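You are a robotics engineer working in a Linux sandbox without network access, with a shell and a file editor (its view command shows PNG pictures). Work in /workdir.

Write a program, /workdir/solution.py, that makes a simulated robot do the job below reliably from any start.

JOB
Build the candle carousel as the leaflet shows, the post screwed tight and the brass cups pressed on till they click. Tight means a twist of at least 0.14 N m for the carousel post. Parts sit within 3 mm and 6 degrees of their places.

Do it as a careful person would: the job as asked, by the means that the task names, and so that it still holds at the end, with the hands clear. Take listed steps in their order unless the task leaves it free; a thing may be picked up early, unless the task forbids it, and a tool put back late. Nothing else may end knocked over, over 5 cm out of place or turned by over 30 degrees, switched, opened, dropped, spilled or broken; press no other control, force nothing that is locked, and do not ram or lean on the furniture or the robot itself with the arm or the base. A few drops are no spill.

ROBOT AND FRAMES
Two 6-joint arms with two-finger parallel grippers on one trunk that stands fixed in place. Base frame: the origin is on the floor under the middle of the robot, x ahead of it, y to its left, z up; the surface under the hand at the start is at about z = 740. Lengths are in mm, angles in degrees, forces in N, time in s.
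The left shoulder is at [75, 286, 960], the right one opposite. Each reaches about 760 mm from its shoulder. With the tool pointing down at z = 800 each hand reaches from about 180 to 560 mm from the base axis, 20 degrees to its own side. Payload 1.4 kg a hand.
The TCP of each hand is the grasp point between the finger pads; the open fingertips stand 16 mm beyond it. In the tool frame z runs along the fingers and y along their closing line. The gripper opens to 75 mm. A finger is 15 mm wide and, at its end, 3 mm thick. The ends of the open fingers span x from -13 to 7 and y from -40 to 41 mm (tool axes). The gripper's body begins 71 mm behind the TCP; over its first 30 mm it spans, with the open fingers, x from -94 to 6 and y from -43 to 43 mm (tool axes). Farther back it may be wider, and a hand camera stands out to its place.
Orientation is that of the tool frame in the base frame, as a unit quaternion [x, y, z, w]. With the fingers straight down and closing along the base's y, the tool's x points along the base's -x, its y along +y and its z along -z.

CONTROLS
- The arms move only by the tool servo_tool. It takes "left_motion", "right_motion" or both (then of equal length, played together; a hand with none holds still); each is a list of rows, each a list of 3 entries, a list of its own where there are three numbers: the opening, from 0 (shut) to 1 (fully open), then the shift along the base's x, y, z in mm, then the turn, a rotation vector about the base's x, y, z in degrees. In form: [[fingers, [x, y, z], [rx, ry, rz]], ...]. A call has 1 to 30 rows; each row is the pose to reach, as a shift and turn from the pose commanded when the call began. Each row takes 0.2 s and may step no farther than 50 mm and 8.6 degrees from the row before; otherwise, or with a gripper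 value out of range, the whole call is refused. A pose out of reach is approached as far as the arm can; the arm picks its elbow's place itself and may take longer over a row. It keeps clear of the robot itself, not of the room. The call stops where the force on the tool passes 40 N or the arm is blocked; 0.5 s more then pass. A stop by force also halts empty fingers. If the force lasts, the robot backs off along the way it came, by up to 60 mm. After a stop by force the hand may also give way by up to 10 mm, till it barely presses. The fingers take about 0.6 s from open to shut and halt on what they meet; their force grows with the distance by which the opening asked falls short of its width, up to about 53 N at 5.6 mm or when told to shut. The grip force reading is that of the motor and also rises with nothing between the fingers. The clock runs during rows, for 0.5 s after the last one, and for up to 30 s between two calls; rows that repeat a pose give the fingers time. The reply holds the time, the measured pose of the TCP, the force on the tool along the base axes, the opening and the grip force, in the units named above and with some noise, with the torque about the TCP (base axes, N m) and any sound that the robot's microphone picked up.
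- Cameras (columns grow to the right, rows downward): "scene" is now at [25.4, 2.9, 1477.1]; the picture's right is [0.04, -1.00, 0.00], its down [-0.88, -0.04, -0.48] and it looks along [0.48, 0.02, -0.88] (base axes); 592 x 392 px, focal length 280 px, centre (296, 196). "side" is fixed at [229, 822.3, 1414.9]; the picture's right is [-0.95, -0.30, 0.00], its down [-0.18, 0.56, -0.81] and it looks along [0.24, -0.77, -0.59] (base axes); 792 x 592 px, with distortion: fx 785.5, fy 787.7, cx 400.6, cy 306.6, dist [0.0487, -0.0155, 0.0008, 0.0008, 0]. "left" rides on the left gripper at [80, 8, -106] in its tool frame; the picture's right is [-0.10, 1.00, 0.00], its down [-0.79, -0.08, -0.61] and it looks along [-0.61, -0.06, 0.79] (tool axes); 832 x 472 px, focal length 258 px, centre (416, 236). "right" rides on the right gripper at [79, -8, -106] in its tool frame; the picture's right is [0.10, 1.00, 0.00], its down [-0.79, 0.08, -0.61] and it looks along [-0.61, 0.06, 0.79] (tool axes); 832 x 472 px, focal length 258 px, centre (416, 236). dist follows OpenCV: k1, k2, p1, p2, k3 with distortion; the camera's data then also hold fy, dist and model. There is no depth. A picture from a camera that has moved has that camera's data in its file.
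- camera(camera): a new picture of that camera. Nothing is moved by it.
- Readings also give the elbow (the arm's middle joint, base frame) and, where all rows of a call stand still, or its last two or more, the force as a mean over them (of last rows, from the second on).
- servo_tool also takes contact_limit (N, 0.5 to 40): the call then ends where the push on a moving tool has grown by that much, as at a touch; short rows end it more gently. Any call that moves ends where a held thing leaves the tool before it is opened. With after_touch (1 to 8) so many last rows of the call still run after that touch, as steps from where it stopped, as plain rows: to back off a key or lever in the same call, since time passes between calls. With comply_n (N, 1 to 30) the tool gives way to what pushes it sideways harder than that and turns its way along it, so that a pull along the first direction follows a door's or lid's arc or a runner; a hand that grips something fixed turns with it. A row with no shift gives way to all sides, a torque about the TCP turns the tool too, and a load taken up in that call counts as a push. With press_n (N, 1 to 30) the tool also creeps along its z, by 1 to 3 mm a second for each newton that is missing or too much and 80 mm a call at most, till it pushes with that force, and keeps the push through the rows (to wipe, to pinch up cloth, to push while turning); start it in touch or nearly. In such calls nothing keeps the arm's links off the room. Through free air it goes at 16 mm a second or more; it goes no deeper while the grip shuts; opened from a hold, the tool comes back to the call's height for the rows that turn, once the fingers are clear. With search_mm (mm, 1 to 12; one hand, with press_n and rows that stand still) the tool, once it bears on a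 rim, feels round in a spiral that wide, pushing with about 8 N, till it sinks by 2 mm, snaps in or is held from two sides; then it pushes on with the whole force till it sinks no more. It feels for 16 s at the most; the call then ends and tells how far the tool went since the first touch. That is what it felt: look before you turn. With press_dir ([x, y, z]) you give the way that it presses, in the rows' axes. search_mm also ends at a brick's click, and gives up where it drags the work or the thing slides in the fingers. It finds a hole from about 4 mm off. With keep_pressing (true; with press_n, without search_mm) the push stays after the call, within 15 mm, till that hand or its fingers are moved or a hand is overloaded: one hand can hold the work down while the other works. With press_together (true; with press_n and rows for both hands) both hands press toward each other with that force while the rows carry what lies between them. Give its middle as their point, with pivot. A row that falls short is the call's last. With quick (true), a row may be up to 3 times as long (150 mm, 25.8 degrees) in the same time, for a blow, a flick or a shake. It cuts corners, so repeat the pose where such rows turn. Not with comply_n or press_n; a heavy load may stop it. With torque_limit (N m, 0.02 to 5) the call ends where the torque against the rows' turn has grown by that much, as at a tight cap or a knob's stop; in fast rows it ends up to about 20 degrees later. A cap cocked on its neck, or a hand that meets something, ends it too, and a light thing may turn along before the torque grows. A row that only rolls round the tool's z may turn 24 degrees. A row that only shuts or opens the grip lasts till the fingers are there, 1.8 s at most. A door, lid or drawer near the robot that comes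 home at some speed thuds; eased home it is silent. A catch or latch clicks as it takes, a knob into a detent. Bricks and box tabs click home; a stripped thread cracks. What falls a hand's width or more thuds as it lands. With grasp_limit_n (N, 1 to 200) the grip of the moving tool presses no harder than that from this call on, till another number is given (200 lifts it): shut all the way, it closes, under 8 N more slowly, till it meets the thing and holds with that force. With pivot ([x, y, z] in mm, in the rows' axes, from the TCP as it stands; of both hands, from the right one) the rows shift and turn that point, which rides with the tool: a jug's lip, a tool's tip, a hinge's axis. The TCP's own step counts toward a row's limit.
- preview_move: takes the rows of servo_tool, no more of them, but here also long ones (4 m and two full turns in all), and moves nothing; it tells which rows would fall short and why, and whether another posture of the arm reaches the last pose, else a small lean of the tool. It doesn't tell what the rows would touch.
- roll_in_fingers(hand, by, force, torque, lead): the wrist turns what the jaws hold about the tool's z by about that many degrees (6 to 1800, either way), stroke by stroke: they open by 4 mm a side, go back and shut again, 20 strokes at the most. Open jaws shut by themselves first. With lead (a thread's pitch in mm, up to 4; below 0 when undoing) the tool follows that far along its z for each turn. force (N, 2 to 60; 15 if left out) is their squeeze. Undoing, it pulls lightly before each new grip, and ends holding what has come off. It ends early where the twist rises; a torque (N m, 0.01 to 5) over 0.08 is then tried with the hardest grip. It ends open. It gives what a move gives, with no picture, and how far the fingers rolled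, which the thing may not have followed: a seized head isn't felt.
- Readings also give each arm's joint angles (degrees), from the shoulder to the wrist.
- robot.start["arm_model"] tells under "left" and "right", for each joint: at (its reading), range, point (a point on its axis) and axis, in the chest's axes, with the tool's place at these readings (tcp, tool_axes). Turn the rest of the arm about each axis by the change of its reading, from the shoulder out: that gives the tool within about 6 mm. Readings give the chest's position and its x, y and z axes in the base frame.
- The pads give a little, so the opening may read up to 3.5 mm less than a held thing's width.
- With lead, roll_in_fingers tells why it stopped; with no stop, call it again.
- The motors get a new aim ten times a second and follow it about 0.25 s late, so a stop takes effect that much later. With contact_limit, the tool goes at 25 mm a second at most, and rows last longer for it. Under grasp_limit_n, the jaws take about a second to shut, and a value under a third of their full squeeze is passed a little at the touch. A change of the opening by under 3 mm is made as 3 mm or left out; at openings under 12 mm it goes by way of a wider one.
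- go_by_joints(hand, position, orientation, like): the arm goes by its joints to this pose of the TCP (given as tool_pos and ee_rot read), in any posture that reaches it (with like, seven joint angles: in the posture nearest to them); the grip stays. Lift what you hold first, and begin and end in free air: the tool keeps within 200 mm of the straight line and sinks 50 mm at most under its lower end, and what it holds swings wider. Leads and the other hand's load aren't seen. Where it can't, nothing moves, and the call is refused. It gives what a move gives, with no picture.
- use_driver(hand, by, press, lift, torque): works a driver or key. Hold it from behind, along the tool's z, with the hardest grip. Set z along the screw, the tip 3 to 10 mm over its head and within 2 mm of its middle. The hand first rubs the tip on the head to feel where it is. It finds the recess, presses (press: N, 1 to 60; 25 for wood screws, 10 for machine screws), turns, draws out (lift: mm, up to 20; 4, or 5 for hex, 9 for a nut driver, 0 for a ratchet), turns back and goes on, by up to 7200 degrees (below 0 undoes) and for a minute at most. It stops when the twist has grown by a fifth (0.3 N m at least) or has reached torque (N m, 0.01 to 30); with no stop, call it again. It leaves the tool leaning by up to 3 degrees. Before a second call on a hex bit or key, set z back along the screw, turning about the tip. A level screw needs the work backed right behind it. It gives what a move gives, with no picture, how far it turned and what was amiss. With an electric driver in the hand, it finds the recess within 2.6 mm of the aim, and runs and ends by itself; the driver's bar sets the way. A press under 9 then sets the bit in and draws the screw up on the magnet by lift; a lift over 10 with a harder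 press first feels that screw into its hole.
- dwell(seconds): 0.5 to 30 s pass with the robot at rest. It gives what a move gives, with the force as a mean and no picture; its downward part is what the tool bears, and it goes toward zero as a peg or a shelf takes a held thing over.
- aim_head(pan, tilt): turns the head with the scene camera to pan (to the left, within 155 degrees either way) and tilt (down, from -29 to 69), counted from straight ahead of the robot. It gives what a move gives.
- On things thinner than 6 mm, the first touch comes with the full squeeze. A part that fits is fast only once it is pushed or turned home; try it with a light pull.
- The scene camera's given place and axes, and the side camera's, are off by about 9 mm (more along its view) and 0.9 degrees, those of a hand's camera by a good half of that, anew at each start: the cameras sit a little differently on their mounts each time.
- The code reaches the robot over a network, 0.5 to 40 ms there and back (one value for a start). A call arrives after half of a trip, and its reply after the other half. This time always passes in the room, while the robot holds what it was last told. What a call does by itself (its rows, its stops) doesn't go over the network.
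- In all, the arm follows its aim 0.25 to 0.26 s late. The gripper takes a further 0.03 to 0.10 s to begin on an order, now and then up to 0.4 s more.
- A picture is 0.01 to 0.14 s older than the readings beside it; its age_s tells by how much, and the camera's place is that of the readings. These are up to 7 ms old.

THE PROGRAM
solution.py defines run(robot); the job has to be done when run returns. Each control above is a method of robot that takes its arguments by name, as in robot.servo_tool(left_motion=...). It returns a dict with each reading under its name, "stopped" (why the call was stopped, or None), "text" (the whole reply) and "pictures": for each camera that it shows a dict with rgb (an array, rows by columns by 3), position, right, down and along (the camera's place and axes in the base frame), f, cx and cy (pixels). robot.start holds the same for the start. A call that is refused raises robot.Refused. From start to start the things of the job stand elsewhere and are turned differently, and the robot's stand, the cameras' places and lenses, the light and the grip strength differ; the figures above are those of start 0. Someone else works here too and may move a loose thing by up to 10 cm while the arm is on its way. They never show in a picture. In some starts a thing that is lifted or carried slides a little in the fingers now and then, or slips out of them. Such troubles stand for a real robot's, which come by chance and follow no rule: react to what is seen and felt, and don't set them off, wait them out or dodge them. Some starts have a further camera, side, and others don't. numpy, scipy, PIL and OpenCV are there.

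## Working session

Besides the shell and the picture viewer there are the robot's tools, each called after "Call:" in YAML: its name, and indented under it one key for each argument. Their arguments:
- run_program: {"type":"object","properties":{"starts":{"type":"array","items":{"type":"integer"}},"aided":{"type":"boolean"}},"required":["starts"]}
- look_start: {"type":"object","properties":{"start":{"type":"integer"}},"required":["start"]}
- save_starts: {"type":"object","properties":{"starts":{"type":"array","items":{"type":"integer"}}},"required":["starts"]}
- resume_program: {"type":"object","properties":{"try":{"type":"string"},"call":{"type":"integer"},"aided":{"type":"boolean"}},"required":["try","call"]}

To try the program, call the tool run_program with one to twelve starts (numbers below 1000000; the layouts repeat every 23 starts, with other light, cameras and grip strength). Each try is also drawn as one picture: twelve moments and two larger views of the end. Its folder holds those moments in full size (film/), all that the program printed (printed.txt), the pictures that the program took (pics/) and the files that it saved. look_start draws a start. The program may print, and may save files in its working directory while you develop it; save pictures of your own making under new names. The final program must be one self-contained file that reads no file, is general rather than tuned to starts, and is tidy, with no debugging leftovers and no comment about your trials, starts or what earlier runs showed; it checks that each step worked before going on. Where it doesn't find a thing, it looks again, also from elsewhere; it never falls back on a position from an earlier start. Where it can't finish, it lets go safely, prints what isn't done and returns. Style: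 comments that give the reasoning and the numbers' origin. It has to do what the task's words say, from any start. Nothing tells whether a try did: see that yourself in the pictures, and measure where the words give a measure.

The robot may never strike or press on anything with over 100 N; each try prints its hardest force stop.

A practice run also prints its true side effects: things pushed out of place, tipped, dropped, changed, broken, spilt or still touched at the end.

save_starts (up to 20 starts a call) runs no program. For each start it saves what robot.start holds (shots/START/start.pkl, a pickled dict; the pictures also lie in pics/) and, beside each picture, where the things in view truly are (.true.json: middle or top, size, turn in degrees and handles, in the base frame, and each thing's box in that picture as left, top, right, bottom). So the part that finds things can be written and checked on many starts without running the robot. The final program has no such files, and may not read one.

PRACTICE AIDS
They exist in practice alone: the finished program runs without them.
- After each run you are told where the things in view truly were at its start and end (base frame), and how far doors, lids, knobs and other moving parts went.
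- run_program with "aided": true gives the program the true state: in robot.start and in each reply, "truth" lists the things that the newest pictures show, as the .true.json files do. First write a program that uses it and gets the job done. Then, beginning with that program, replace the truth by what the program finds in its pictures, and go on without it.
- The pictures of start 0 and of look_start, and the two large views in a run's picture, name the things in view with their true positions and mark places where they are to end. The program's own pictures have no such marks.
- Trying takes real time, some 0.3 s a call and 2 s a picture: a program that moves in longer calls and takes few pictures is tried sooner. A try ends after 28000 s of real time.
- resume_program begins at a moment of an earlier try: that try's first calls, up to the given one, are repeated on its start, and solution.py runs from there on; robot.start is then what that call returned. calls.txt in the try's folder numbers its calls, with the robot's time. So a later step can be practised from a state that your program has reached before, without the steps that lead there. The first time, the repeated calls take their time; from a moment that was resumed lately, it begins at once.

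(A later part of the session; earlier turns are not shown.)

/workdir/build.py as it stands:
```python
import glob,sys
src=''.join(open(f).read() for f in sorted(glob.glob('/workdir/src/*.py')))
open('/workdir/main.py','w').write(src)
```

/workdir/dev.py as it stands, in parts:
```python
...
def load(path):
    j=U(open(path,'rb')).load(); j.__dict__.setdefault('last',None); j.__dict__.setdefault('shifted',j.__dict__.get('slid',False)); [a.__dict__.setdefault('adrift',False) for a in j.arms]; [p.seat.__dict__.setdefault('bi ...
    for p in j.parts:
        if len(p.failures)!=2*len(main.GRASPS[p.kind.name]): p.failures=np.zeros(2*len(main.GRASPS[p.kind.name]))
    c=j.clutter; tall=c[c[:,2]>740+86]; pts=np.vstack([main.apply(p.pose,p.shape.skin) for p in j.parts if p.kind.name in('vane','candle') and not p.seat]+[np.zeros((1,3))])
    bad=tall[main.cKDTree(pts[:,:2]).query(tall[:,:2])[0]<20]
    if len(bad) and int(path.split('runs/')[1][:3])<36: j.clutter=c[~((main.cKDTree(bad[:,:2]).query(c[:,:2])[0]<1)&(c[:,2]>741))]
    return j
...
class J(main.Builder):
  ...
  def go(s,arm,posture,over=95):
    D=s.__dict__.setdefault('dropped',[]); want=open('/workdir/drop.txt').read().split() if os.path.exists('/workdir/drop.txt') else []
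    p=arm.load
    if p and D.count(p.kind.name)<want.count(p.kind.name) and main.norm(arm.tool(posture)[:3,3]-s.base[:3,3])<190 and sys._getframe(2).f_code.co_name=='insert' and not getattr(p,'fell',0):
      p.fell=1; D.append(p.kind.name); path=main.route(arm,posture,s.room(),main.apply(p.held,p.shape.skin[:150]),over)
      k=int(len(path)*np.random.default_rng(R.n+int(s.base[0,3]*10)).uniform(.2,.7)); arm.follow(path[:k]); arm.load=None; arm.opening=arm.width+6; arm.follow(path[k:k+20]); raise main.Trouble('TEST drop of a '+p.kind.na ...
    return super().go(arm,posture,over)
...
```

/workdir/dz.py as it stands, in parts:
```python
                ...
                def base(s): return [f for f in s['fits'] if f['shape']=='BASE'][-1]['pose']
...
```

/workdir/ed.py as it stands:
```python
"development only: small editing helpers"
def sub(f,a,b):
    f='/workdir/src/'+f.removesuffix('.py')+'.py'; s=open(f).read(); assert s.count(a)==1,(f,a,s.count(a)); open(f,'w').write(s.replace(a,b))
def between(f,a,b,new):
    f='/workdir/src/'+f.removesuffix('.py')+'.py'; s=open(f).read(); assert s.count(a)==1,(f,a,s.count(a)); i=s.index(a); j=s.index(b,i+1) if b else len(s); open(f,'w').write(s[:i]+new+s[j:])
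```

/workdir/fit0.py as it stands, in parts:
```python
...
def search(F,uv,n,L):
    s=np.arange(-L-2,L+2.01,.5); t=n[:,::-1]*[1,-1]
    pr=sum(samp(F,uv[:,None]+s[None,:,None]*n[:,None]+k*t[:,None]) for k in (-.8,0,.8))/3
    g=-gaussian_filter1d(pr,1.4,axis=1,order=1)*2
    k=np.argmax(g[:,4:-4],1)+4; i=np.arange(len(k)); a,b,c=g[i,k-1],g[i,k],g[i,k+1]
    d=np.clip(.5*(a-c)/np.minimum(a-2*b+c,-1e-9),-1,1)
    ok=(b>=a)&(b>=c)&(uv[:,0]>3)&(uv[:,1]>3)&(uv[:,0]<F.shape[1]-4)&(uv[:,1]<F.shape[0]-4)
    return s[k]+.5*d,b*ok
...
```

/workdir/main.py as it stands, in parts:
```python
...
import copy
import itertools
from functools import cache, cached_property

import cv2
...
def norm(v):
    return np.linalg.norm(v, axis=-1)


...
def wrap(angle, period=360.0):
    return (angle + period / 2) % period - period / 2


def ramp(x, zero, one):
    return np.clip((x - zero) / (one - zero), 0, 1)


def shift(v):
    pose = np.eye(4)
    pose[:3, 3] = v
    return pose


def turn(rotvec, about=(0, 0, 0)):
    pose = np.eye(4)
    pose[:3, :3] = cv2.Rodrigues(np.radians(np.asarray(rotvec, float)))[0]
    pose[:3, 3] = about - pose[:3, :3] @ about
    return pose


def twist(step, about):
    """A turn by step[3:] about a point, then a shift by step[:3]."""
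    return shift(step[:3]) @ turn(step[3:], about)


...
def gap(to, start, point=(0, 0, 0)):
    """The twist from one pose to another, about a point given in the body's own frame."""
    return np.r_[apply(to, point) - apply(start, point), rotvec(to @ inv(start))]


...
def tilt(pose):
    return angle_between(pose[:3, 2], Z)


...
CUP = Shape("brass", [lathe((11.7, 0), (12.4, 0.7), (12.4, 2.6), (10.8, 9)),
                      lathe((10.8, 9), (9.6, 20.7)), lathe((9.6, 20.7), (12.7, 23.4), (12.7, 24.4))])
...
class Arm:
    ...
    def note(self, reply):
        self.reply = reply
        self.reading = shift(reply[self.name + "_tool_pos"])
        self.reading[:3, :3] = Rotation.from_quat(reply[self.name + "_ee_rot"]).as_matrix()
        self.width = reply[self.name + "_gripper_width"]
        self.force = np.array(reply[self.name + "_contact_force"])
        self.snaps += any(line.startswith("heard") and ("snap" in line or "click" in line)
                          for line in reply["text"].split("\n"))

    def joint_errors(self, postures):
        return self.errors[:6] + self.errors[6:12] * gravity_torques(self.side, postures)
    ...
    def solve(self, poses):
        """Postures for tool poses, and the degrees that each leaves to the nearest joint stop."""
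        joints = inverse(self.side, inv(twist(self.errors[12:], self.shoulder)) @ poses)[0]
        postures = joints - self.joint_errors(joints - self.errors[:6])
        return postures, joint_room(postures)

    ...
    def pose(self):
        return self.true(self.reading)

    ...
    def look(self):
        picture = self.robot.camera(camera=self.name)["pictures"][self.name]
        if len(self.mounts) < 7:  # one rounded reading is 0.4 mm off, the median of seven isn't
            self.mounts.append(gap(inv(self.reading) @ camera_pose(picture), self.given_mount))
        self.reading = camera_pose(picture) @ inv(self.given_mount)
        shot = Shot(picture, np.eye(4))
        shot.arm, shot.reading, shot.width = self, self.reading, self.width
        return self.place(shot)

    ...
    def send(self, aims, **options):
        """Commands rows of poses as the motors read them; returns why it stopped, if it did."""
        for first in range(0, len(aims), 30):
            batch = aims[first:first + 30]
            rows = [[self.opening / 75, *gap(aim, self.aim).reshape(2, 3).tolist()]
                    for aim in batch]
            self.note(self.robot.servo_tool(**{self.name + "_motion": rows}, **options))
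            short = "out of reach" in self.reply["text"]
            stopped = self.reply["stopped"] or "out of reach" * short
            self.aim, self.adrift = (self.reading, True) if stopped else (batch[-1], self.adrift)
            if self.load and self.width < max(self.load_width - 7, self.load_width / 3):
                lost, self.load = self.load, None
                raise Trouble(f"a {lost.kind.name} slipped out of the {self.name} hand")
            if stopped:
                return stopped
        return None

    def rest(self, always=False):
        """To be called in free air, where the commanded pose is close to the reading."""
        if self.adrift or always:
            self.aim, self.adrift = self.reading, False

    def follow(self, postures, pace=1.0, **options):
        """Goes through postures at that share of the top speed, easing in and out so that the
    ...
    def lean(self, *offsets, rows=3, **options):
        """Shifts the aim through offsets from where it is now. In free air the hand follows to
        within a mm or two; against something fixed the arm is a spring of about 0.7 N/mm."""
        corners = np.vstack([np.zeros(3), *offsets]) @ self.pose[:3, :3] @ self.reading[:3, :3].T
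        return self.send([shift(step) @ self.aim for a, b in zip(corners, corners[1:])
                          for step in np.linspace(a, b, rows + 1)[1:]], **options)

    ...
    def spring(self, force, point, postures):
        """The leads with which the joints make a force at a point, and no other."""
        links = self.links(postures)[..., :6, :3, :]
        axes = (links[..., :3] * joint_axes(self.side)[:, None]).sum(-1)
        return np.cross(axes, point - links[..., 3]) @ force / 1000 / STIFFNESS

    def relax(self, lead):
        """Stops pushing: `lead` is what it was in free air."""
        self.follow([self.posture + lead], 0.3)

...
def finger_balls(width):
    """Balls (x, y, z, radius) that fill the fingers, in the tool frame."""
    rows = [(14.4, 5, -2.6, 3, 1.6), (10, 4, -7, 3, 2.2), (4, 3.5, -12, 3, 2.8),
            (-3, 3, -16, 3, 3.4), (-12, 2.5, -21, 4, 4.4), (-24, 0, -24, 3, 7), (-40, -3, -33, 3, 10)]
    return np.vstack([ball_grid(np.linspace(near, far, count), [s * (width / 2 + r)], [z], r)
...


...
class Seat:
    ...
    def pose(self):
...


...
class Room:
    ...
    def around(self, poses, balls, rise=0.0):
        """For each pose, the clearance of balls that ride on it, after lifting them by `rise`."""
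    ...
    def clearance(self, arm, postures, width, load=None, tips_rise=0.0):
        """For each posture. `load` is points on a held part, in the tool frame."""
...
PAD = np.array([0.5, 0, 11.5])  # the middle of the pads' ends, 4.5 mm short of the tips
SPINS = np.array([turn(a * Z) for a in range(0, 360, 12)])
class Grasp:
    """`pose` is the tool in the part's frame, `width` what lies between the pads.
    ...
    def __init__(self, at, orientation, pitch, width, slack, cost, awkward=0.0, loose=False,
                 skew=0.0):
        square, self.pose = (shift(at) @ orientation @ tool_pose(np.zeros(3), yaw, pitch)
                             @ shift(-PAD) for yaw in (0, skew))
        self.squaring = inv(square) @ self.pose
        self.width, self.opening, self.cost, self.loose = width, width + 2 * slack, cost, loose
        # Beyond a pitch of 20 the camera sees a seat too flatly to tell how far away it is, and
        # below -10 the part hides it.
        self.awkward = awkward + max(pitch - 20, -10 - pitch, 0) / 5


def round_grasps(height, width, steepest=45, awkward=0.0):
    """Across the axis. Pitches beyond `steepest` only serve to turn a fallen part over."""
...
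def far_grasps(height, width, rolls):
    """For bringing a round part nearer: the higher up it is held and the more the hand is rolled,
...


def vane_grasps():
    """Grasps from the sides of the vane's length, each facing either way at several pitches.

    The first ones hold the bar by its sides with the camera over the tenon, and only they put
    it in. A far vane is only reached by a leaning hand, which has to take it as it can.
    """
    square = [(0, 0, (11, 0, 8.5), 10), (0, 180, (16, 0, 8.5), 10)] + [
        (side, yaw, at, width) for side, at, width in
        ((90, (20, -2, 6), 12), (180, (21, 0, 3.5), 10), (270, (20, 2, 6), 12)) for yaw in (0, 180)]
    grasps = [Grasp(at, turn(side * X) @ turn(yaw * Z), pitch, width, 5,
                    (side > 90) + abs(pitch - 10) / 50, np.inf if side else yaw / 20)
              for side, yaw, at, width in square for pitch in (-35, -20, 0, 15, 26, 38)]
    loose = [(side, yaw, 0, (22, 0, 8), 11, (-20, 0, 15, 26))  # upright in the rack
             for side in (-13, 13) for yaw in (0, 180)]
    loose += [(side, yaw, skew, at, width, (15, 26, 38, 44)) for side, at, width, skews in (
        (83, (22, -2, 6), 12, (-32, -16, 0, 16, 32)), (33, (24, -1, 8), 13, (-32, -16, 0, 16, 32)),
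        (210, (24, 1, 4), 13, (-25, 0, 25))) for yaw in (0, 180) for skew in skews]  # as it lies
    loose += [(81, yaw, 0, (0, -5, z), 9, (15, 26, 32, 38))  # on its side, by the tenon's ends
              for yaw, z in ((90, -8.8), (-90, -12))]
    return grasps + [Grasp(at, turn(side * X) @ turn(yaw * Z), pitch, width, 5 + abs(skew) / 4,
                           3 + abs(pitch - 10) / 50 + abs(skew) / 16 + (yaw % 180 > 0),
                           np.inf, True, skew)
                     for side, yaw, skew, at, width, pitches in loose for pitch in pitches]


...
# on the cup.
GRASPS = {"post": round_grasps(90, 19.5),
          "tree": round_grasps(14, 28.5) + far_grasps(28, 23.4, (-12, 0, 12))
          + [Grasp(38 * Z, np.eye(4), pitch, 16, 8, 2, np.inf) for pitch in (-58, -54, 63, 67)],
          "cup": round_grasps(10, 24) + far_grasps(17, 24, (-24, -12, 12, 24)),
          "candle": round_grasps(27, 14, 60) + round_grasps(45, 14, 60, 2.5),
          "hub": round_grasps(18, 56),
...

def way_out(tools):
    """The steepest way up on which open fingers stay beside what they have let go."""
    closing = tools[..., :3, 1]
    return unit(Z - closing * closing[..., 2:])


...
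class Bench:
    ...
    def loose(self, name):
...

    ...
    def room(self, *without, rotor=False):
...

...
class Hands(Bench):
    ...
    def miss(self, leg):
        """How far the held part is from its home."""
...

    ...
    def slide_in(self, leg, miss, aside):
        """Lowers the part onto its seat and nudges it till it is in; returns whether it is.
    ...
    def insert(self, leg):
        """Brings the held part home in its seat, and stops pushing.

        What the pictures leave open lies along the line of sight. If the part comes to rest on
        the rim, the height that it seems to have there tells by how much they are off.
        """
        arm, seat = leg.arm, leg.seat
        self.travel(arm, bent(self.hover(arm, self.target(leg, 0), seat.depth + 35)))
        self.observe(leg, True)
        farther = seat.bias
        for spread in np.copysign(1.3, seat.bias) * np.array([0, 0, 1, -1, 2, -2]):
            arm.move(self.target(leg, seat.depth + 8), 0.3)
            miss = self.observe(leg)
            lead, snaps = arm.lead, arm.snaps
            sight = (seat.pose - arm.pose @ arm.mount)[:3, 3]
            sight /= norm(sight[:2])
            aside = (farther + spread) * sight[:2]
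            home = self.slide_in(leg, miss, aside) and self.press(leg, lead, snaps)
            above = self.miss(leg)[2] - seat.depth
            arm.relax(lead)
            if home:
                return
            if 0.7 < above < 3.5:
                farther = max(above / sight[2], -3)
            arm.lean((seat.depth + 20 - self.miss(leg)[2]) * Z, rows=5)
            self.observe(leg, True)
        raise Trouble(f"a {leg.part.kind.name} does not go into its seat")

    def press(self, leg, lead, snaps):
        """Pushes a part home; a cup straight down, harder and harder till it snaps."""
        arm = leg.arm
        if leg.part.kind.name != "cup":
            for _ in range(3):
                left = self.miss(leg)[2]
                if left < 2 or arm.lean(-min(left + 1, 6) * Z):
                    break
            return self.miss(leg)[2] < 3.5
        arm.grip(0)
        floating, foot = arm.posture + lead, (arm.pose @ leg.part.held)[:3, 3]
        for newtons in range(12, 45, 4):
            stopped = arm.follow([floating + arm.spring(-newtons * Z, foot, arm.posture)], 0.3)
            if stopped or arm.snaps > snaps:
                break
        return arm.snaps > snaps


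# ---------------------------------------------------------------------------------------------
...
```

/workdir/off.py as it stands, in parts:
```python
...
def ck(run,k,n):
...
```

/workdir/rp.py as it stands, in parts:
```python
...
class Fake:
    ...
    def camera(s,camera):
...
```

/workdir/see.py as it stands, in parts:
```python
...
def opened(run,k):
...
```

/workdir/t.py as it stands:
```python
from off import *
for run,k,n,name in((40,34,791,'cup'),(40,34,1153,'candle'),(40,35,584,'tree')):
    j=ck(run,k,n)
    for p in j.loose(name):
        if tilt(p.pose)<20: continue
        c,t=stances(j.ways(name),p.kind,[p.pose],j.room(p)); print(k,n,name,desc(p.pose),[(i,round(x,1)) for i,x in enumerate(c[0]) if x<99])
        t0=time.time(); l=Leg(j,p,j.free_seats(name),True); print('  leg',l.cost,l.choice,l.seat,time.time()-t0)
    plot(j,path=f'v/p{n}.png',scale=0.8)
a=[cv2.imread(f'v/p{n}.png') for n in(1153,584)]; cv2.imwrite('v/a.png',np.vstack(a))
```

View /workdir/v/a.png

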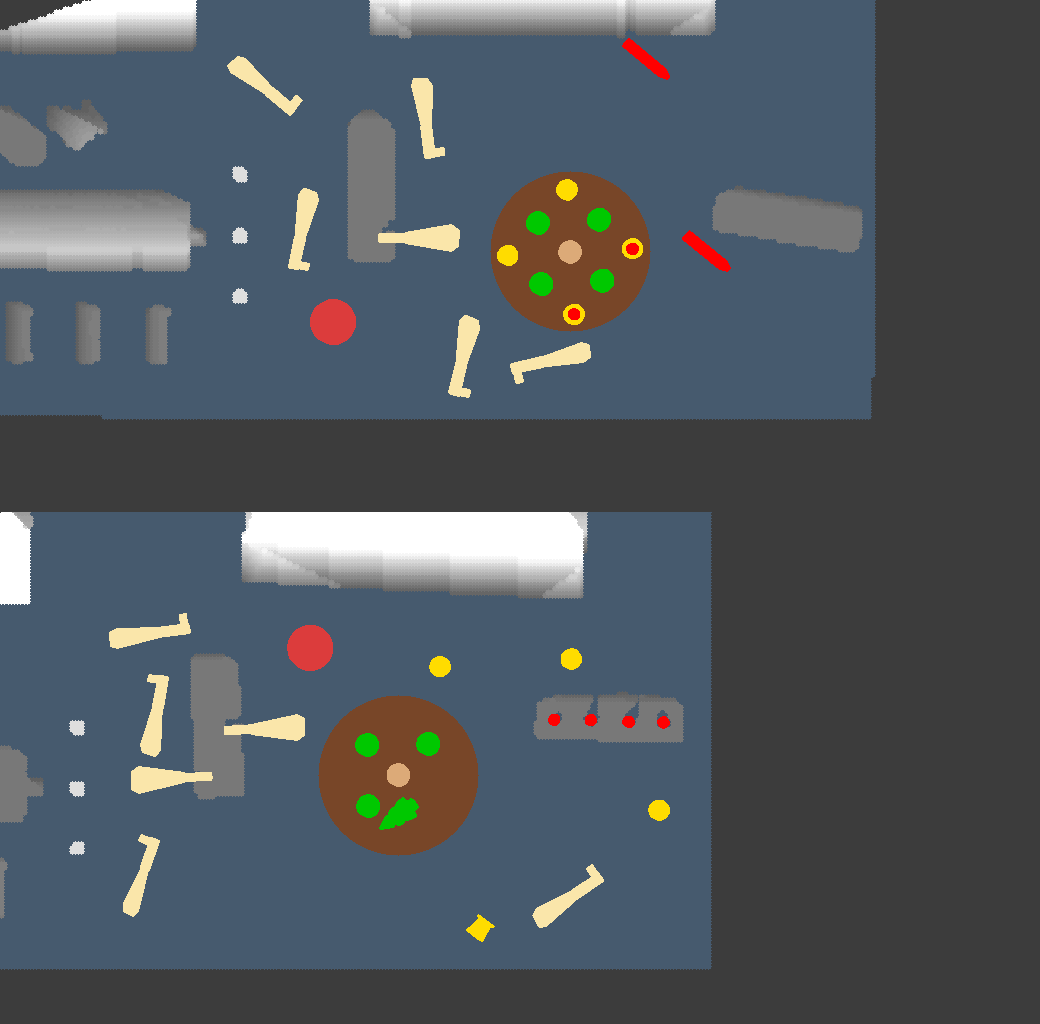

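```bash
cd /workdir && export OMP_NUM_THREADS=1 OPENBLAS_NUM_THREADS=1 && cat > e.py <<'E'
from ed import *
sub('h_plan','''def vane_grasps():''','''def lying_grasps(height, width, skews):
    """For a fallen part that lies far away or hemmed in: from above, askew to its axis."""
    return [Grasp(height * Z, turn(end * Y), pitch, width, 6 + abs(wrap(skew, 90)) / 6,
                  7 + abs(wrap(skew, 90)) / 16, np.inf, True, skew)
            for end in (-90, 90) for pitch in (-25, 0, 22, 42) for skew in skews]


def vane_grasps():''')
sub('h_plan','''@ shift(-PAD) for yaw in (0, skew))''','''@ shift(-PAD) for yaw in (skew - wrap(skew, 90), skew))''')
between('h_plan','GRASPS = {','\n\n\ndef way_out','''GRASPS = {"post": round_grasps(90, 19.5) + lying_grasps(60, 17.5, (-30, 0, 30)),
          "tree": round_grasps(14, 28.5) + far_grasps(28, 23.4, (-12, 0, 12))
          + [Grasp(38 * Z, np.eye(4), pitch, 16, 8, 2, np.inf) for pitch in (-58, -54, 63, 67)]
          + lying_grasps(14, 28.5, (-25, 0, 25)) + lying_grasps(29, 23.4, (-25, 0, 25)),
          "cup": round_grasps(10, 24) + far_grasps(17, 24, (-24, -12, 12, 24))
          + lying_grasps(12, 24, (-90, -68, -22, 0, 22, 68, 90)),
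          "candle": round_grasps(27, 14, 60) + round_grasps(45, 14, 60, 2.5)
          + lying_grasps(33, 14, (-44, -22, 0, 22, 44)),
          "hub": round_grasps(18, 56),
          "vane": vane_grasps()}''')
E
python e.py && python build.py && sed -i '/plot(j/d;/imread/d' t.py && python t.py
```

```text
34 791 cup (300,-367,751) yaw -26 up [1.  0.  0.1] [(114, np.float64(3.7)), (115, np.float64(4.4)), (119, np.float64(4.4)), (120, np.float64(3.6)), (121, np.float64(3.7)), (122, np.float64(4.5)), (126, np.float64(4.4)), (127, np.float64(3.6)), (128, np.float64(3.7)), (129, np.float64(4.7)), (133, np.float64(4.5)), (134, np.float64(3.6)), (135, np.float64(3.7)), (136, np.float64(5.1)), (140, np.float64(4.9)), (141, np.float64(3.6)), (142, np.float64(3.6)), (143, np.float64(4.3)), (144, np.float64(4.2)), (145, np.float64(3.5)), (146, np.float64(4.2)), (147, np.float64(4.3)), (148, np.float64(3.7)), (149, np.float64(3.6)), (150, np.float64(4.3)), (151, np.float64(4.2)), (152, np.float64(3.5)), (153, np.float64(4.3)), (154, np.float64(4.3)), (155, np.float64(3.7)), (156, np.float64(3.6)), (157, np.float64(4.3)), (161, np.float64(4.4)), (162, np.float64(3.7)), (163, np.float64(3.6)), (164, np.float64(4.3)), (168, np.float64(4.4)), (169, np.float64(3.7))]
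  leg 15.801534808436992 152 None 24.01948618888855
34 1153 candle (487,-207,747) yaw -80 up [ 1.  0. -0.] [(47, np.float64(19.1)), (82, np.float64(11.1)), (102, np.float64(6.4)), (103, np.float64(12.0)), (123, np.float64(6.5)), (127, np.float64(5.7)), (128, np.float64(8.8)), (132, np.float64(5.8)), (133, np.float64(7.7)), (137, np.float64(7.3)), (143, np.float64(18.7)), (144, np.float64(7.0)), (149, np.float64(5.8)), (150, np.float64(5.3)), (151, np.float64(5.0)), (152, np.float64(6.2)), (153, np.float64(6.7)), (154, np.float64(5.7)), (155, np.float64(5.0)), (156, np.float64(4.3)), (157, np.float64(5.3)), (158, np.float64(6.5)), (159, np.float64(5.9)), (160, np.float64(5.2)), (161, np.float64(4.5)), (162, np.float64(5.8)), (163, np.float64(6.9))]
  leg 11.770173270939118 123 None 43.937854051589966
34 1153 candle (727,-132,746) yaw 52 up [ 1. -0.  0.] [(160, np.float64(6.1)), (161, np.float64(8.4))]
  leg 16.64006200744427 161 None 38.71387720108032
35 584 tree (416,132,777) yaw 130 up [ 1.   0.  -0.2] [(43, np.float64(10.3)), (44, np.float64(5.2)), (46, np.float64(8.4)), (47, np.float64(4.5)), (49, np.float64(10.6)), (50, np.float64(4.4)), (51, np.float64(5.2)), (52, np.float64(11.2)), (54, np.float64(10.6)), (67, np.float64(5.1)), (68, np.float64(5.2)), (70, np.float64(4.8)), (71, np.float64(5.2)), (73, np.float64(6.1)), (74, np.float64(5.0)), (76, np.float64(13.0)), (113, np.float64(8.6)), (114, np.float64(4.9)), (115, np.float64(5.6)), (116, np.float64(10.6)), (117, np.float64(4.9)), (118, np.float64(5.2)), (119, np.float64(12.3)), (120, np.float64(4.7)), (123, np.float64(5.4)), (126, np.float64(4.7)), (129, np.float64(5.5)), (130, np.float64(5.4)), (137, np.float64(6.2)), (138, np.float64(7.2)), (140, np.float64(5.0)), (141, np.float64(5.0)), (143, np.float64(5.3)),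 (144, np.float64(4.9)), (147, np.float64(5.4)), (150, np.float64(5.4)), (153, np.float64(6.6))]
  leg 18.2033636185646 50 None 18.903507232666016
```

```bash
cd /workdir && export OMP_NUM_THREADS=1 OPENBLAS_NUM_THREADS=1 && cat > t2.py <<'E'
from off import *
j=ck(40,34,791); p=[p for p in j.loose('cup') if tilt(p.pose)>20][0]; room=j.room(p); arm=j.arms[1]
print(p.pose)
for g in GRASPS['cup'][10:16]:
    T=p.pose@SPINS@g.pose; d=(T[:,2,2]<-.2)&(abs(T[:,2,1])<.3); T=T[d]; P,s=arm.solve(T)
    print(T[:,2,1].round(2).tolist(),s,room.clearance(arm,P,g.opening,tips_rise=11),room.around(T,finger_balls(g.opening)))
E
python t2.py
```

```text
[[   0.1    0.2   -1.   300. ]
 [  -0.     1.     0.2 -366.9]
 [   1.     0.     0.1  751.1]
 [   0.     0.     0.     1. ]]
[-0.23, -0.03, 0.18] [-42.  -48.2 -54.4] [-39.3 -34.5 -30.2] [1.9 6.  2.9]
[-0.23, -0.03, 0.18] [-41.8 -50.  -58.3] [-4.6  2.2  5.4] [2.3 6.5 3.3]
[-0.23, -0.03, 0.18] [-42.3 -52.1 -61.9] [13.4 17.5 14.4] [2.4 6.5 3.4]
[-0.23, -0.03, 0.18] [-43.1 -53.9 -59.1] [12.4 16.6 13.5] [1.4 5.6 2.5]
[-0.23, -0.03, 0.18] [-44.5 -56.  -56.2] [11.6 15.7 12.6] [0.6 4.7 1.6]
[-0.23, -0.03, 0.18] [-45.2 -57.  -55.1] [0.4 1.1 0.7] [0.4 4.5 1.4]
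```

```bash
cd /workdir && sed -i 's/main.norm(arm.tool(posture)\[:3,3\]-s.base\[:3,3\])<190/main.norm(arm.tool(posture)[:2,3]-s.base[:2,3])<150/' dev.py && printf '040_start34 1153\n040_start35 584\n' > resume.txt && echo 30 > cap.txt && cat solution.py
```

```text
import sys; sys.path.insert(0,'/workdir')
import dev
def run(robot): dev.go(robot)
```

Call:
resume_program:
  try: "040_start35"
  call: 584

```text
start 35: the program ran to its end; ended at 2076 s after 527 calls; force stops 0; side effects: cr candle rack tipped; cr candle rack on the floor; cr candle0 on the floor; cr candle1 on the floor; cr candle2 on the floor; cr candle3 on the floor; picture: runs/041_start35/film.png
truly, at the start (base frame, mm): carousel base middle [451.0, 151.0, 757.0], turned -90.0 degrees; red taper candle middle [520.0, -44.0, 785.0], turned -91.0 degrees; wax fir tree middle [355.0, -105.0, 768.0], turned -17.0 degrees; red taper candle middle [518.0, -89.0, 785.0], turned -91.0 degrees; wax fir tree middle [299.0, -191.0, 768.0], turned 126.0 degrees; red taper candle middle [517.0, -134.0, 785.0], turned -91.0 degrees; wax fir tree middle [448.0, -92.0, 768.0], turned -100.0 degrees; red taper candle middle [516.0, -179.0, 785.0], turned -91.0 degrees; wax fir tree middle [456.0, -160.0, 768.0], turned -89.0 degrees; rotor hub middle [611.0, 260.0, 755.0], turned -23.0 degrees; rotor vane middle [448.0, 432.0, 764.0], turned 93.0 degrees; rotor vane middle [319.0, 280.0, 750.0], turned -179.0 degrees; rotor vane middle [633.0, 460.0, 750.0], turned 100.0 degrees; rotor vane middle [328.0, 476.0, 750.0], turned 160.0 degrees; rotor vane middle [510.0, 317.0, 764.0], turned -87.0 degrees; rotor vane middle [527.0, 456.0, 750.0], turned 169.0 degrees
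truly, at the end (base frame, mm): carousel base middle [414.0, -224.0, 757.0], turned -129.0 degrees; red taper candle middle [677.0, -943.0, 7.0], turned -37.0 degrees; wax fir tree middle [435.0, 129.0, 753.0], turned -173.0 degrees; red taper candle middle [313.0, -333.0, 7.0], turned -17.0 degrees; wax fir tree middle [661.0, 127.0, 753.0], turned -73.0 degrees; red taper candle middle [306.0, -298.0, 7.0], turned -24.0 degrees; wax fir tree middle [616.0, 162.0, 753.0], turned 139.0 degrees; red taper candle middle [333.0, -243.0, 7.0], turned -52.0 degrees; wax fir tree middle [471.0, 140.0, 753.0], turned 39.0 degrees; rotor hub middle [612.0, 261.0, 755.0], turned -23.0 degrees; rotor vane middle [448.0, 432.0, 764.0], turned 93.0 degrees; rotor vane middle [301.0, -59.0, 750.0], turned 125.0 degrees; rotor vane middle [633.0, 460.0, 750.0], turned 100.0 degrees; rotor vane middle [328.0, 476.0, 750.0], turned 160.0 degrees; rotor vane middle [510.0, 317.0, 764.0], turned -87.0 degrees; rotor vane middle [527.0, 456.0, 750.0], turned 169.0 degrees
resumed 040_start35 584
Trouble: the fingers closed to 22.2 mm on a tree
Trouble: TEST drop of a cup
Trouble: the base is not where it was
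Trouble: the base is not in sight
Trouble: the base is not in sight
Trouble: the base is not in sight
Trouble: the base is not in sight
Trouble: the base is not in sight
Trouble: the base is not in sight
Trouble: the base is not in sight
Trouble: the base is not in sight
Trouble: the left arm was stopped on its way: out of reach
Trouble: the base is not in sight
Trouble: the base is not in sight
built [1, 4, 1, 0, 0, 0]
```

```bash
cd /workdir && cut -c1-260 runs/041_start35/trace.txt | head -20; cat lg.py; ls runs/041_start35/film
```

```text
584 tree l 50 >18.2 20s w27.9
603 tree l 27 >7.3 24s w22.2 TROUBLE the fingers closed to 22.2 mm on a tree
643 stock [451.4 150.7] po0 tr1 cu4 ca4 hu1 va6 [('tree', 101), ('cup', 91)]
643 tree r 27 >7.7 21s w15.6
660 tree l 3 =2.6 1s w27.9 1.1,-4.7,41.0' -1.3,-0.0,14.5' [ 0.1,-1.3,6.1 0.6,0.2,4.4 -0.3,-0.7,2.3 -0.5,0.8,2.3' ] -0.5,0.8,2.3 -0.2,0.3,1.0 -0.2,0.3,1.0 P1 2 -0.2,0.3,1.0 chk [0.8 0.1 0.4] 0.92
683 cup r 5 =2.3 4s w23.4 TROUBLE TEST drop of a cup
728 stock [451.3 150.8] po0 tr0 cu4 ca4 hu1 va6 [('cup', 87)]
728 cup r 5 =2.3 4s w23.4 0.5,0.6,41.2' -1.5,-1.2,13.5' [ -1.6,-0.1,5.1 -1.7,-0.1,5.1 -0.6,-0.2,6.1 -1.2,-0.1,5.2' -1.4,-0.5,5.0 -1.7,0.3,4.9 -2.7,-0.7,1.8 -2.4,-1.0,2.0' ] P6 26 -9.1,-4.2,-7.3 chk [0.1 0.6 0.2] 0.86
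759 cup r 6 =4.5 39s REPLAN w38.1
765 cup l 6 =4.6 13s w23.7 -2.2,-0.7,43.5' 0.3,-0.7,12.4' [ 0.5,-1.3,3.1 0.3,-0.2,2.9' ] P5! 16 -5.5,3.6,-4.8 -4.4,2.1,-5.4 TROUBLE the base is not where it was
"development only: python lg.py RUN START from to"
import sys,see,numpy as np,main
D=see.opened(*sys.argv[1:3]); a,b=map(int,sys.argv[3:5])
for n,name,k,r in D['log']:
    if a<=n<=b and name!='camera':
        h=k.get('hand') or ('left' if 'left_motion' in k else 'right'); rows=k.get(h+'_motion'); extra=[l for l in r['text'].split('\n') if not l.startswith(('left_','right_','left j','right j','clock','chest','head'))]
        print(n,h[0],name[:5] if not rows else '%dx o%.0f %s'%(len(rows),rows[-1][0]*75,np.array(rows[-1][1])),{x:v for x,v in k.items() if 'motion' not in x and x not in('press_dir','hand')} or '','t%.1f'%r['clock'],np.array(r[h+'_tool_pos']),'F',np.array(r[h+'_contact_force']),'Mz',r[h+'_moment'][2],'w',r[h+'_gripper_width'],' | '.join(extra)[:int(sys.argv[5]) if len(sys.argv)>5 else 200])
00_0s.png
01_53s.png
02_122s.png
03_196s.png
04_334s.png
05_467s.png
06_729s.png
07_945s.png
08_1175s.png
09_1489s.png
10_1743s.png
11_2076s.png
```

View /workdir/runs/041_start35/film.png

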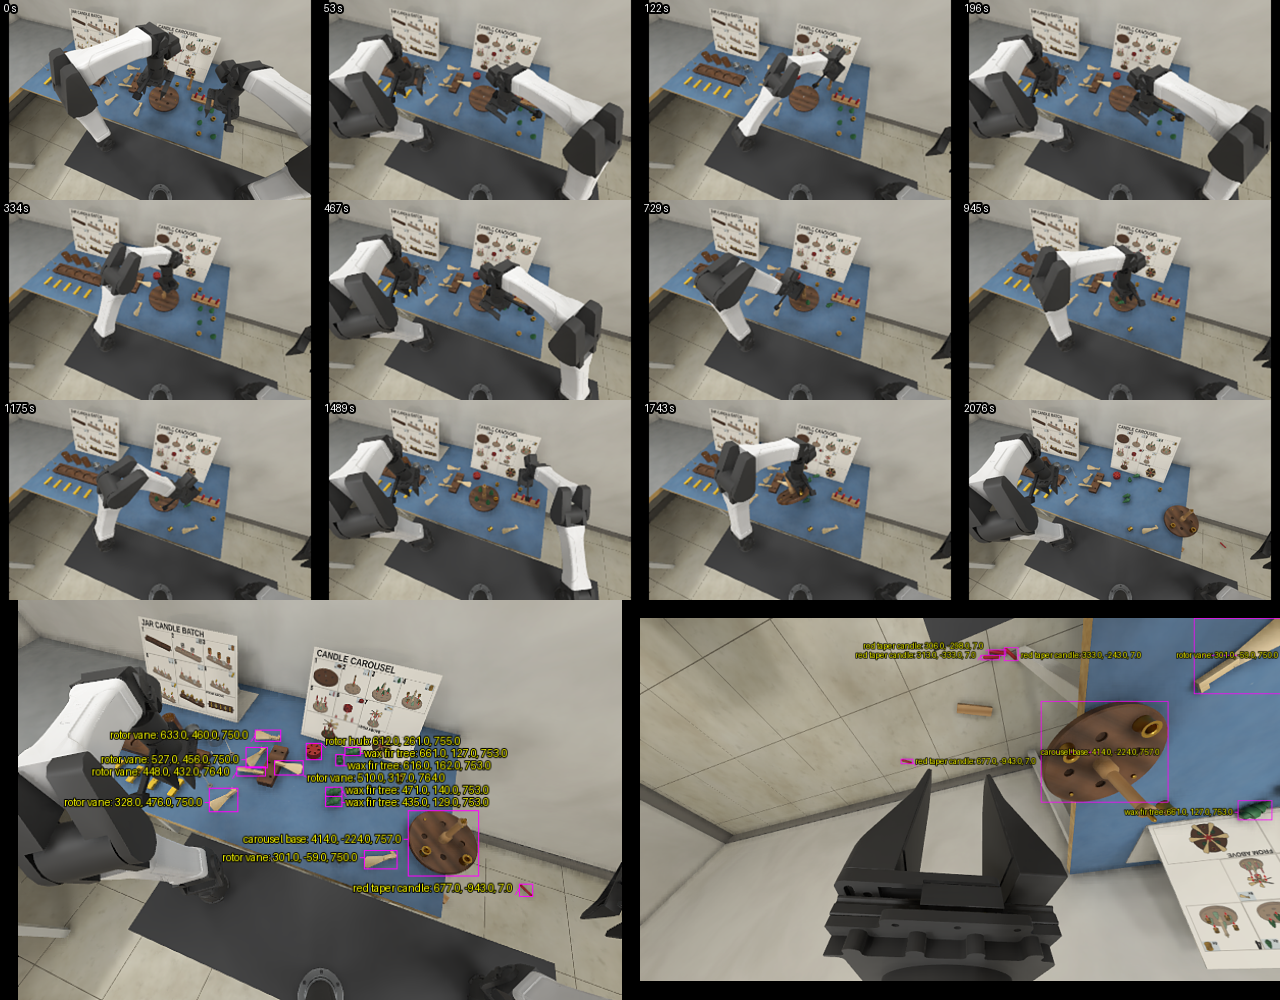

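```bash
cd /workdir && python lg.py 41 35 778 800 260 | cut -c1-420
```

```text
779 l 6x o0 [-1.6  0.9 -8.6]  t1529.7 [365.5 151.8 781.6] F [ 0.2  0.5 -0.2] Mz -0.02 w 23.7 
781 l 2x o0 [0. 0. 0.] {'grasp_limit_n': 200} t1530.9 [365.6 152.  781.5] F [ 0.7 -0.2  0. ] Mz 0.01 w 23.4 
782 l 6x o0 [-50.6  22.6 -32.8]  t1532.6 [362.5 153.4 776.6] F [ 0.3 -0.2  9.7] Mz 0.0 w 23.4 
783 l 3x o0 [-17.8   7.7  -7.7]  t1533.7 [361.8 154.8 775.6] F [ 0.8 -0.3 12.6] Mz 0.05 w 23.4 
784 l 3x o0 [-18.2   8.5  -6.5]  t1534.8 [359.2 156.3 773.8] F [ 1.7 -0.4 15.6] Mz 0.05 w 23.4 
785 l 3x o0 [-18.5   8.9  -5.1]  t1535.6 [359.5 155.4 774.2] F [ 1.7  0.3 16.2] Mz 0.04 w 23.4 left hand out of reach, approached as far as the arm can: row 1 (row 1: the arm would meet the robot's body; short by 8.0 mm and 2.0 degrees)
786 l 1x o0 [ 3.4 -0.7 -1.3]  t1536.3 [360.6 153.8 773.6] F [ 0.8  0.6 15.8] Mz -0.05 w 23.7 heard: snap
787 l 5x o0 [ 1.2  1.  31.6]  t1537.8 [328.1 169.1 778. ] F [ 4.9 -1.4  1.8] Mz -0.05 w 23.4 
789 l 5x o0 [-36.5  13.7 -26.8]  t1539.0 [327.5 169.3 777.4] F [ 4.6 -1.8  4.4] Mz 0.0 w 23.4 left hand out of reach, approached as far as the arm can: row 2 (row 2: the arm would meet the robot's body; short by 11.0 mm and 2.0 degrees)
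790 l 5x o0 [ 0.3 -0.3 30.1]  t1540.6 [289.  186.9 788.4] F [ 1.7 -0.8 -5.5] Mz 0.03 w 23.4 
791 l 17x o0 [ -0.7 228.1 176.6]  t1545.0 [278.8 417.  956.7] F [ 1.9  0.7 -4.3] Mz 0.0 w 23.7 heard: thud, thud, thud, thud
793 l 11x o0 [   0. -210.    0.]  t1547.8 [281.5 209.7 956.5] F [ 0.2  0.4 -6. ] Mz 0.0 w 23.7 
795 l 13x o0 [  30. -150.  -20.]  t1551.0 [302.8  63.7 935.9] F [-0.5 -0.1 -5.6] Mz 0.0 w 23.7 
797 l 11x o0 [180.  80.  -5.]  t1554.1 [475.5 142.  921.7] F [-7.2  2.9 -7.7] Mz -0.05 w 23.7 
799 l 11x o0 [ 27.3 229.6  -1. ]  t1556.9 [505.9 367.8 924.6] F [-2.3  0.5 -7.1] Mz 0.02 w 23.7 
```

```bash
cd /workdir && cat > t2.py <<'E'
import glob,pickle,see,re,collections,numpy as np
C=collections.Counter()
for f in sorted(glob.glob('runs/0[34]*_start*/dev.pkl')):
    try: D=pickle.load(open(f,'rb'))
    except Exception as e: continue
    for n,name,k,r in D['log']:
        t=r['text']
        if 'out of reach' in t:
            h='left' if 'left_motion' in k else 'right'
            l=[x for x in t.split('\n') if 'out of reach' in x][0]; print(f[5:16],n,len(k[h+'_motion']),l[l.index('can:')+5:][:170],r['stopped'])
        for x in t.split('\n'):
            if x.startswith('heard'): C[name,re.sub(r'(, thud)+','',x)]+=1
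        if r.get('stopped'): C[re.sub(r'[\d.]+','N',r['stopped'])[:60]]+=1
print(C)
E
python t2.py | tail -30
```

```text
033_start1/ 1005 2 row 1 (row 1: the arm can't take that pose from this posture; short by 5.0 mm and 0.0 degrees) None
033_start1/ 1006 2 row 2 (row 2: the arm can't take that pose from this posture; short by 5.0 mm and 0.0 degrees) None
033_start1/ 1007 5 row 2 (row 2: the arm can't take that pose from this posture; short by 4.0 mm and 0.0 degrees) None
033_start1/ 1008 2 row 2 (row 2: the arm can't take that pose from this posture; short by 6.0 mm and 0.0 degrees) None
033_start1/ 1009 2 row 2 (row 2: the arm can't take that pose from this posture; short by 5.0 mm and 0.0 degrees) None
033_start1/ 1010 2 row 2 (row 2: the arm can't take that pose from this posture; short by 5.0 mm and 0.0 degrees) None
033_start7/ 1625 10 row 2 (row 2: joint 4 at its end (1 is at the shoulder); short by 9.0 mm and 2.0 degrees) None
033_start8/ 645 5 row 5 (row 5: joint 4 at its end (1 is at the shoulder); short by 6.0 mm and 0.0 degrees) None
036_start1/ 978 30 row 24 (row 24: joint 4 at its end (1 is at the shoulder); short by 32.0 mm and 6.0 degrees) None
036_start13 670 2 row 2 (row 2: the arm is stretched; short by 6.0 mm and 0.0 degrees) None
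036_start13 673 2 row 2 (row 2: the arm is stretched; short by 5.0 mm and 0.0 degrees) None
039_start32 553 10 row 6 (row 6: the arm would meet the robot's body; short by 5.0 mm and 0.0 degrees) None
039_start32 555 2 row 1 (row 1: the arm would meet the robot's body; short by 4.0 mm and 0.0 degrees) None
039_start32 556 5 row 1 (row 1: the arm would meet the robot's body; short by 7.0 mm and 0.0 degrees) None
039_start32 877 5 row 4 (row 4: the arm would meet the robot's body; short by 5.0 mm and 1.0 degrees) None
039_start32 878 13 row 2 (row 2: the arm would meet the robot's body; short by 7.0 mm and 0.0 degrees) None
039_start32 880 2 row 1 (row 1: the arm would meet the robot's body; short by 4.0 mm and 0.0 degrees) None
039_start32 881 5 row 1 (row 1: the arm would meet the robot's body; short by 13.0 mm and 0.0 degrees) None
040_start35 221 2 row 1 (row 1: joint 4 at its end (1 is at the shoulder); short by 4.0 mm and 0.0 degrees) None
040_start37 1263 7 row 1 (row 1: the arm would meet the robot's body; short by 5.0 mm and 0.0 degrees) None
040_start37 1264 6 row 1 (row 1: the arm would meet the robot's body; short by 3.0 mm and 0.0 degrees) None
041_start35 785 3 row 1 (row 1: the arm would meet the robot's body; short by 8.0 mm and 2.0 degrees) None
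041_start35 789 5 row 2 (row 2: the arm would meet the robot's body; short by 11.0 mm and 2.0 degrees) None
041_start35 1039 14 row 2 (row 2: joint 4 at its end (1 is at the shoulder); short by 13.0 mm and 3.0 degrees) None
Counter({('servo_tool', 'heard: snap'): 69, 'stopped in row N (left hand): the torque grew by the amount ': 24, ('servo_tool', 'heard: thud'): 19, 'stopped in row N (right hand): the torque grew by the amount': 10, 'stopped in row N (right hand): the arm was blocked; the comm': 9, 'stopped in row N (right hand): the held thing left the tool;': 5, 'stopped in row N (right hand): the arm was blocked (hand on ': 2, 'stopped in row N (right hand): the force on the tool changed': 1, 'stopped in row N (left hand): the force on the tool passed i': 1, 'stopped in row N (left hand): the held thing left the tool; ': 1})
```

```bash
cd /workdir && export OMP_NUM_THREADS=1 OPENBLAS_NUM_THREADS=1 && cat > e.py <<'E'
from ed import *
sub('a_frames','import itertools\n','import itertools\nimport re\n')
between('d_arm','''            short = "out of reach" in''','''            if self.load and self.width <''','''            stopped = self.reply["stopped"]
            short = re.search(r"out of reach.*?row (\\d+).*?short by ([\\d.]+)", self.reply["text"])
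            if stopped:
                self.aim, self.adrift = self.reading, True
            elif short:  # the command got part of the way to that row, and its lead remains
                before, row = [self.aim, *batch][int(short[1]) - 1:][:2]
                step = gap(row, before)
                step *= ramp(float(short[2]), norm(step[:3]) + 0.1, 0)
                self.aim, self.adrift = twist(step, before[:3, 3]) @ before, True
                stopped = "out of reach"
            else:
                self.aim = batch[-1]
''')
sub('d_arm','''        self.snaps += any(line.startswith("heard") and ("snap" in line or "click" in line)
                          for line in reply["text"].split("\\n"))
''','''        self.hear(reply)

    def hear(self, reply):
        self.snaps += bool(re.search(r"^heard.*(snap|click)", reply["text"], re.MULTILINE))
''')
sub('d_arm','''        picture = self.robot.camera(camera=self.name)["pictures"][self.name]
''','''        reply = self.robot.camera(camera=self.name)
        self.hear(reply)
        picture = reply["pictures"][self.name]
''')
sub('j_handle','''            home = self.slide_in(leg, miss, aside) and self.press(leg, lead, snaps)
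            above = self.miss(leg)[2] - seat.depth
            arm.relax(lead)
            if home:
                return
''','''            home = self.slide_in(leg, miss, aside) and self.press(leg, lead, snaps)
            above = self.miss(leg)[2] - seat.depth
            arm.relax(lead)
            # A cup may snap on as late as this, and lifting it then would lift the base.
            if home or leg.part.shape is CUP and arm.snaps > snaps:
                return
''')
sub('j_handle','''        for newtons in range(12, 45, 4):
            stopped = arm.follow([floating + arm.spring(-newtons * Z, foot, arm.posture)], 0.3)
            if stopped or arm.snaps > snaps:
                break
''','''        for newtons in range(12, 45, 4):
            stopped = arm.follow([floating + arm.spring(-newtons * Z, foot, arm.posture)], 0.3)
            if stopped == "out of reach" and arm.snaps == snaps:
                stopped = arm.lean(-6 * Z)
            if stopped or arm.snaps > snaps:
                break
''')
E
python e.py && python build.py && python - <<'E'
import pickle,see
D=see.opened('41','35')
for n,name,k,r in D['log']:
    if name=='camera': print(r); break
D=see.opened('39','25')
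print({r['stopped'] for n,name,k,r in D['log'] if r.get('stopped')})
E
```

```text
{'stopped': None, 'text': 'taken', 'taken': ''}
{'stopped in row 25 (right hand): the torque grew by the amount asked; the commanded pose is now the measured one', 'stopped in row 3 (right hand): the arm was blocked (hand on something outside); the commanded pose is now the measured one'}
```

```bash
cd /workdir && cat > e.py <<'E'
from ed import *
sub('d_arm','''        self.hear(reply)

    def hear(self, reply):
''','')
sub('d_arm','''        reply = self.robot.camera(camera=self.name)
        self.hear(reply)
        picture = reply["pictures"][self.name]
''','''        picture = self.robot.camera(camera=self.name)["pictures"][self.name]
''')
E
python e.py && python build.py && wc -l runs/041_start35/calls.txt && sed -n '765p' runs/041_start35/calls.txt | cut -c1-100; printf '040_start34 1153\n041_start35 765\n' > resume.txt
```

```text
1111 runs/041_start35/calls.txt
765 1489.1 s servo_tool
```

Call:
resume_program:
  try: "041_start35"
  call: 765

```text
start 35: the program ran to its end; ended at 4940 s after 1836 calls; force stops 0; side effects: none; picture: runs/042_start35/film.png
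truly, at the start (base frame, mm): carousel base middle [451.0, 151.0, 757.0], turned -90.0 degrees; red taper candle middle [520.0, -44.0, 785.0], turned -91.0 degrees; wax fir tree middle [355.0, -105.0, 768.0], turned -17.0 degrees; red taper candle middle [518.0, -89.0, 785.0], turned -91.0 degrees; wax fir tree middle [299.0, -191.0, 768.0], turned 126.0 degrees; red taper candle middle [517.0, -134.0, 785.0], turned -91.0 degrees; wax fir tree middle [448.0, -92.0, 768.0], turned -100.0 degrees; red taper candle middle [516.0, -179.0, 785.0], turned -91.0 degrees; wax fir tree middle [456.0, -160.0, 768.0], turned -89.0 degrees; rotor hub middle [611.0, 260.0, 755.0], turned -23.0 degrees; rotor vane middle [448.0, 432.0, 764.0], turned 93.0 degrees; rotor vane middle [319.0, 280.0, 750.0], turned -179.0 degrees; rotor vane middle [633.0, 460.0, 750.0], turned 100.0 degrees; rotor vane middle [328.0, 476.0, 750.0], turned 160.0 degrees; rotor vane middle [510.0, 317.0, 764.0], turned -87.0 degrees; rotor vane middle [527.0, 456.0, 750.0], turned 169.0 degrees
truly, at the end (base frame, mm): carousel base middle [449.0, 151.0, 757.0], turned -90.0 degrees; red taper candle middle [527.0, 151.0, 811.0], turned -154.0 degrees; wax fir tree middle [487.0, 113.0, 783.0], turned 40.0 degrees; red taper candle middle [448.0, 73.0, 811.0], turned -68.0 degrees; wax fir tree middle [488.0, 189.0, 783.0], turned -169.0 degrees; red taper candle middle [371.0, 152.0, 811.0], turned -94.0 degrees; wax fir tree middle [411.0, 113.0, 783.0], turned -49.0 degrees; red taper candle middle [449.0, 229.0, 811.0], turned -53.0 degrees; wax fir tree middle [411.0, 189.0, 783.0], turned -40.0 degrees; rotor hub middle [448.0, 151.0, 903.0], turned 134.0 degrees; rotor vane middle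 [466.0, 215.0, 774.0], turned -104.0 degrees; rotor vane middle [403.0, 196.0, 918.0], turned 134.0 degrees; rotor vane middle [400.0, 205.0, 773.0], turned -3.0 degrees; rotor vane middle [429.0, 89.0, 915.0], turned -106.0 degrees; rotor vane middle [385.0, 135.0, 915.0], turned -166.0 degrees; rotor vane middle [492.0, 104.0, 919.0], turned -46.0 degrees
resumed 041_start35 765
Trouble: a cup does not go into its seat
a tree has left its seat
a cup has left its seat
Trouble: something keeps the fingers from a tree
Trouble: a tree is not where it was
Trouble: a cup is not where it was
Trouble: TEST drop of a candle
Trouble: TEST drop of a candle
Trouble: TEST drop of a hub
Trouble: TEST drop of a vane
Trouble: TEST drop of a vane
Trouble: no hand can bring a vane to its seat
Trouble: no hand can bring a vane to its seat
Trouble: a vane is not in its seat
Trouble: the fingers closed to 0.0 mm on a vane
Trouble: a vane is not where it was
Trouble: a vane is not in its seat
Trouble: no hand can bring a vane to its seat
Trouble: no loose vane is in sight
Trouble: no loose vane is in sight
Trouble: no hand can bring a vane to its seat
built [1, 4, 4, 4, 1, 4]
```

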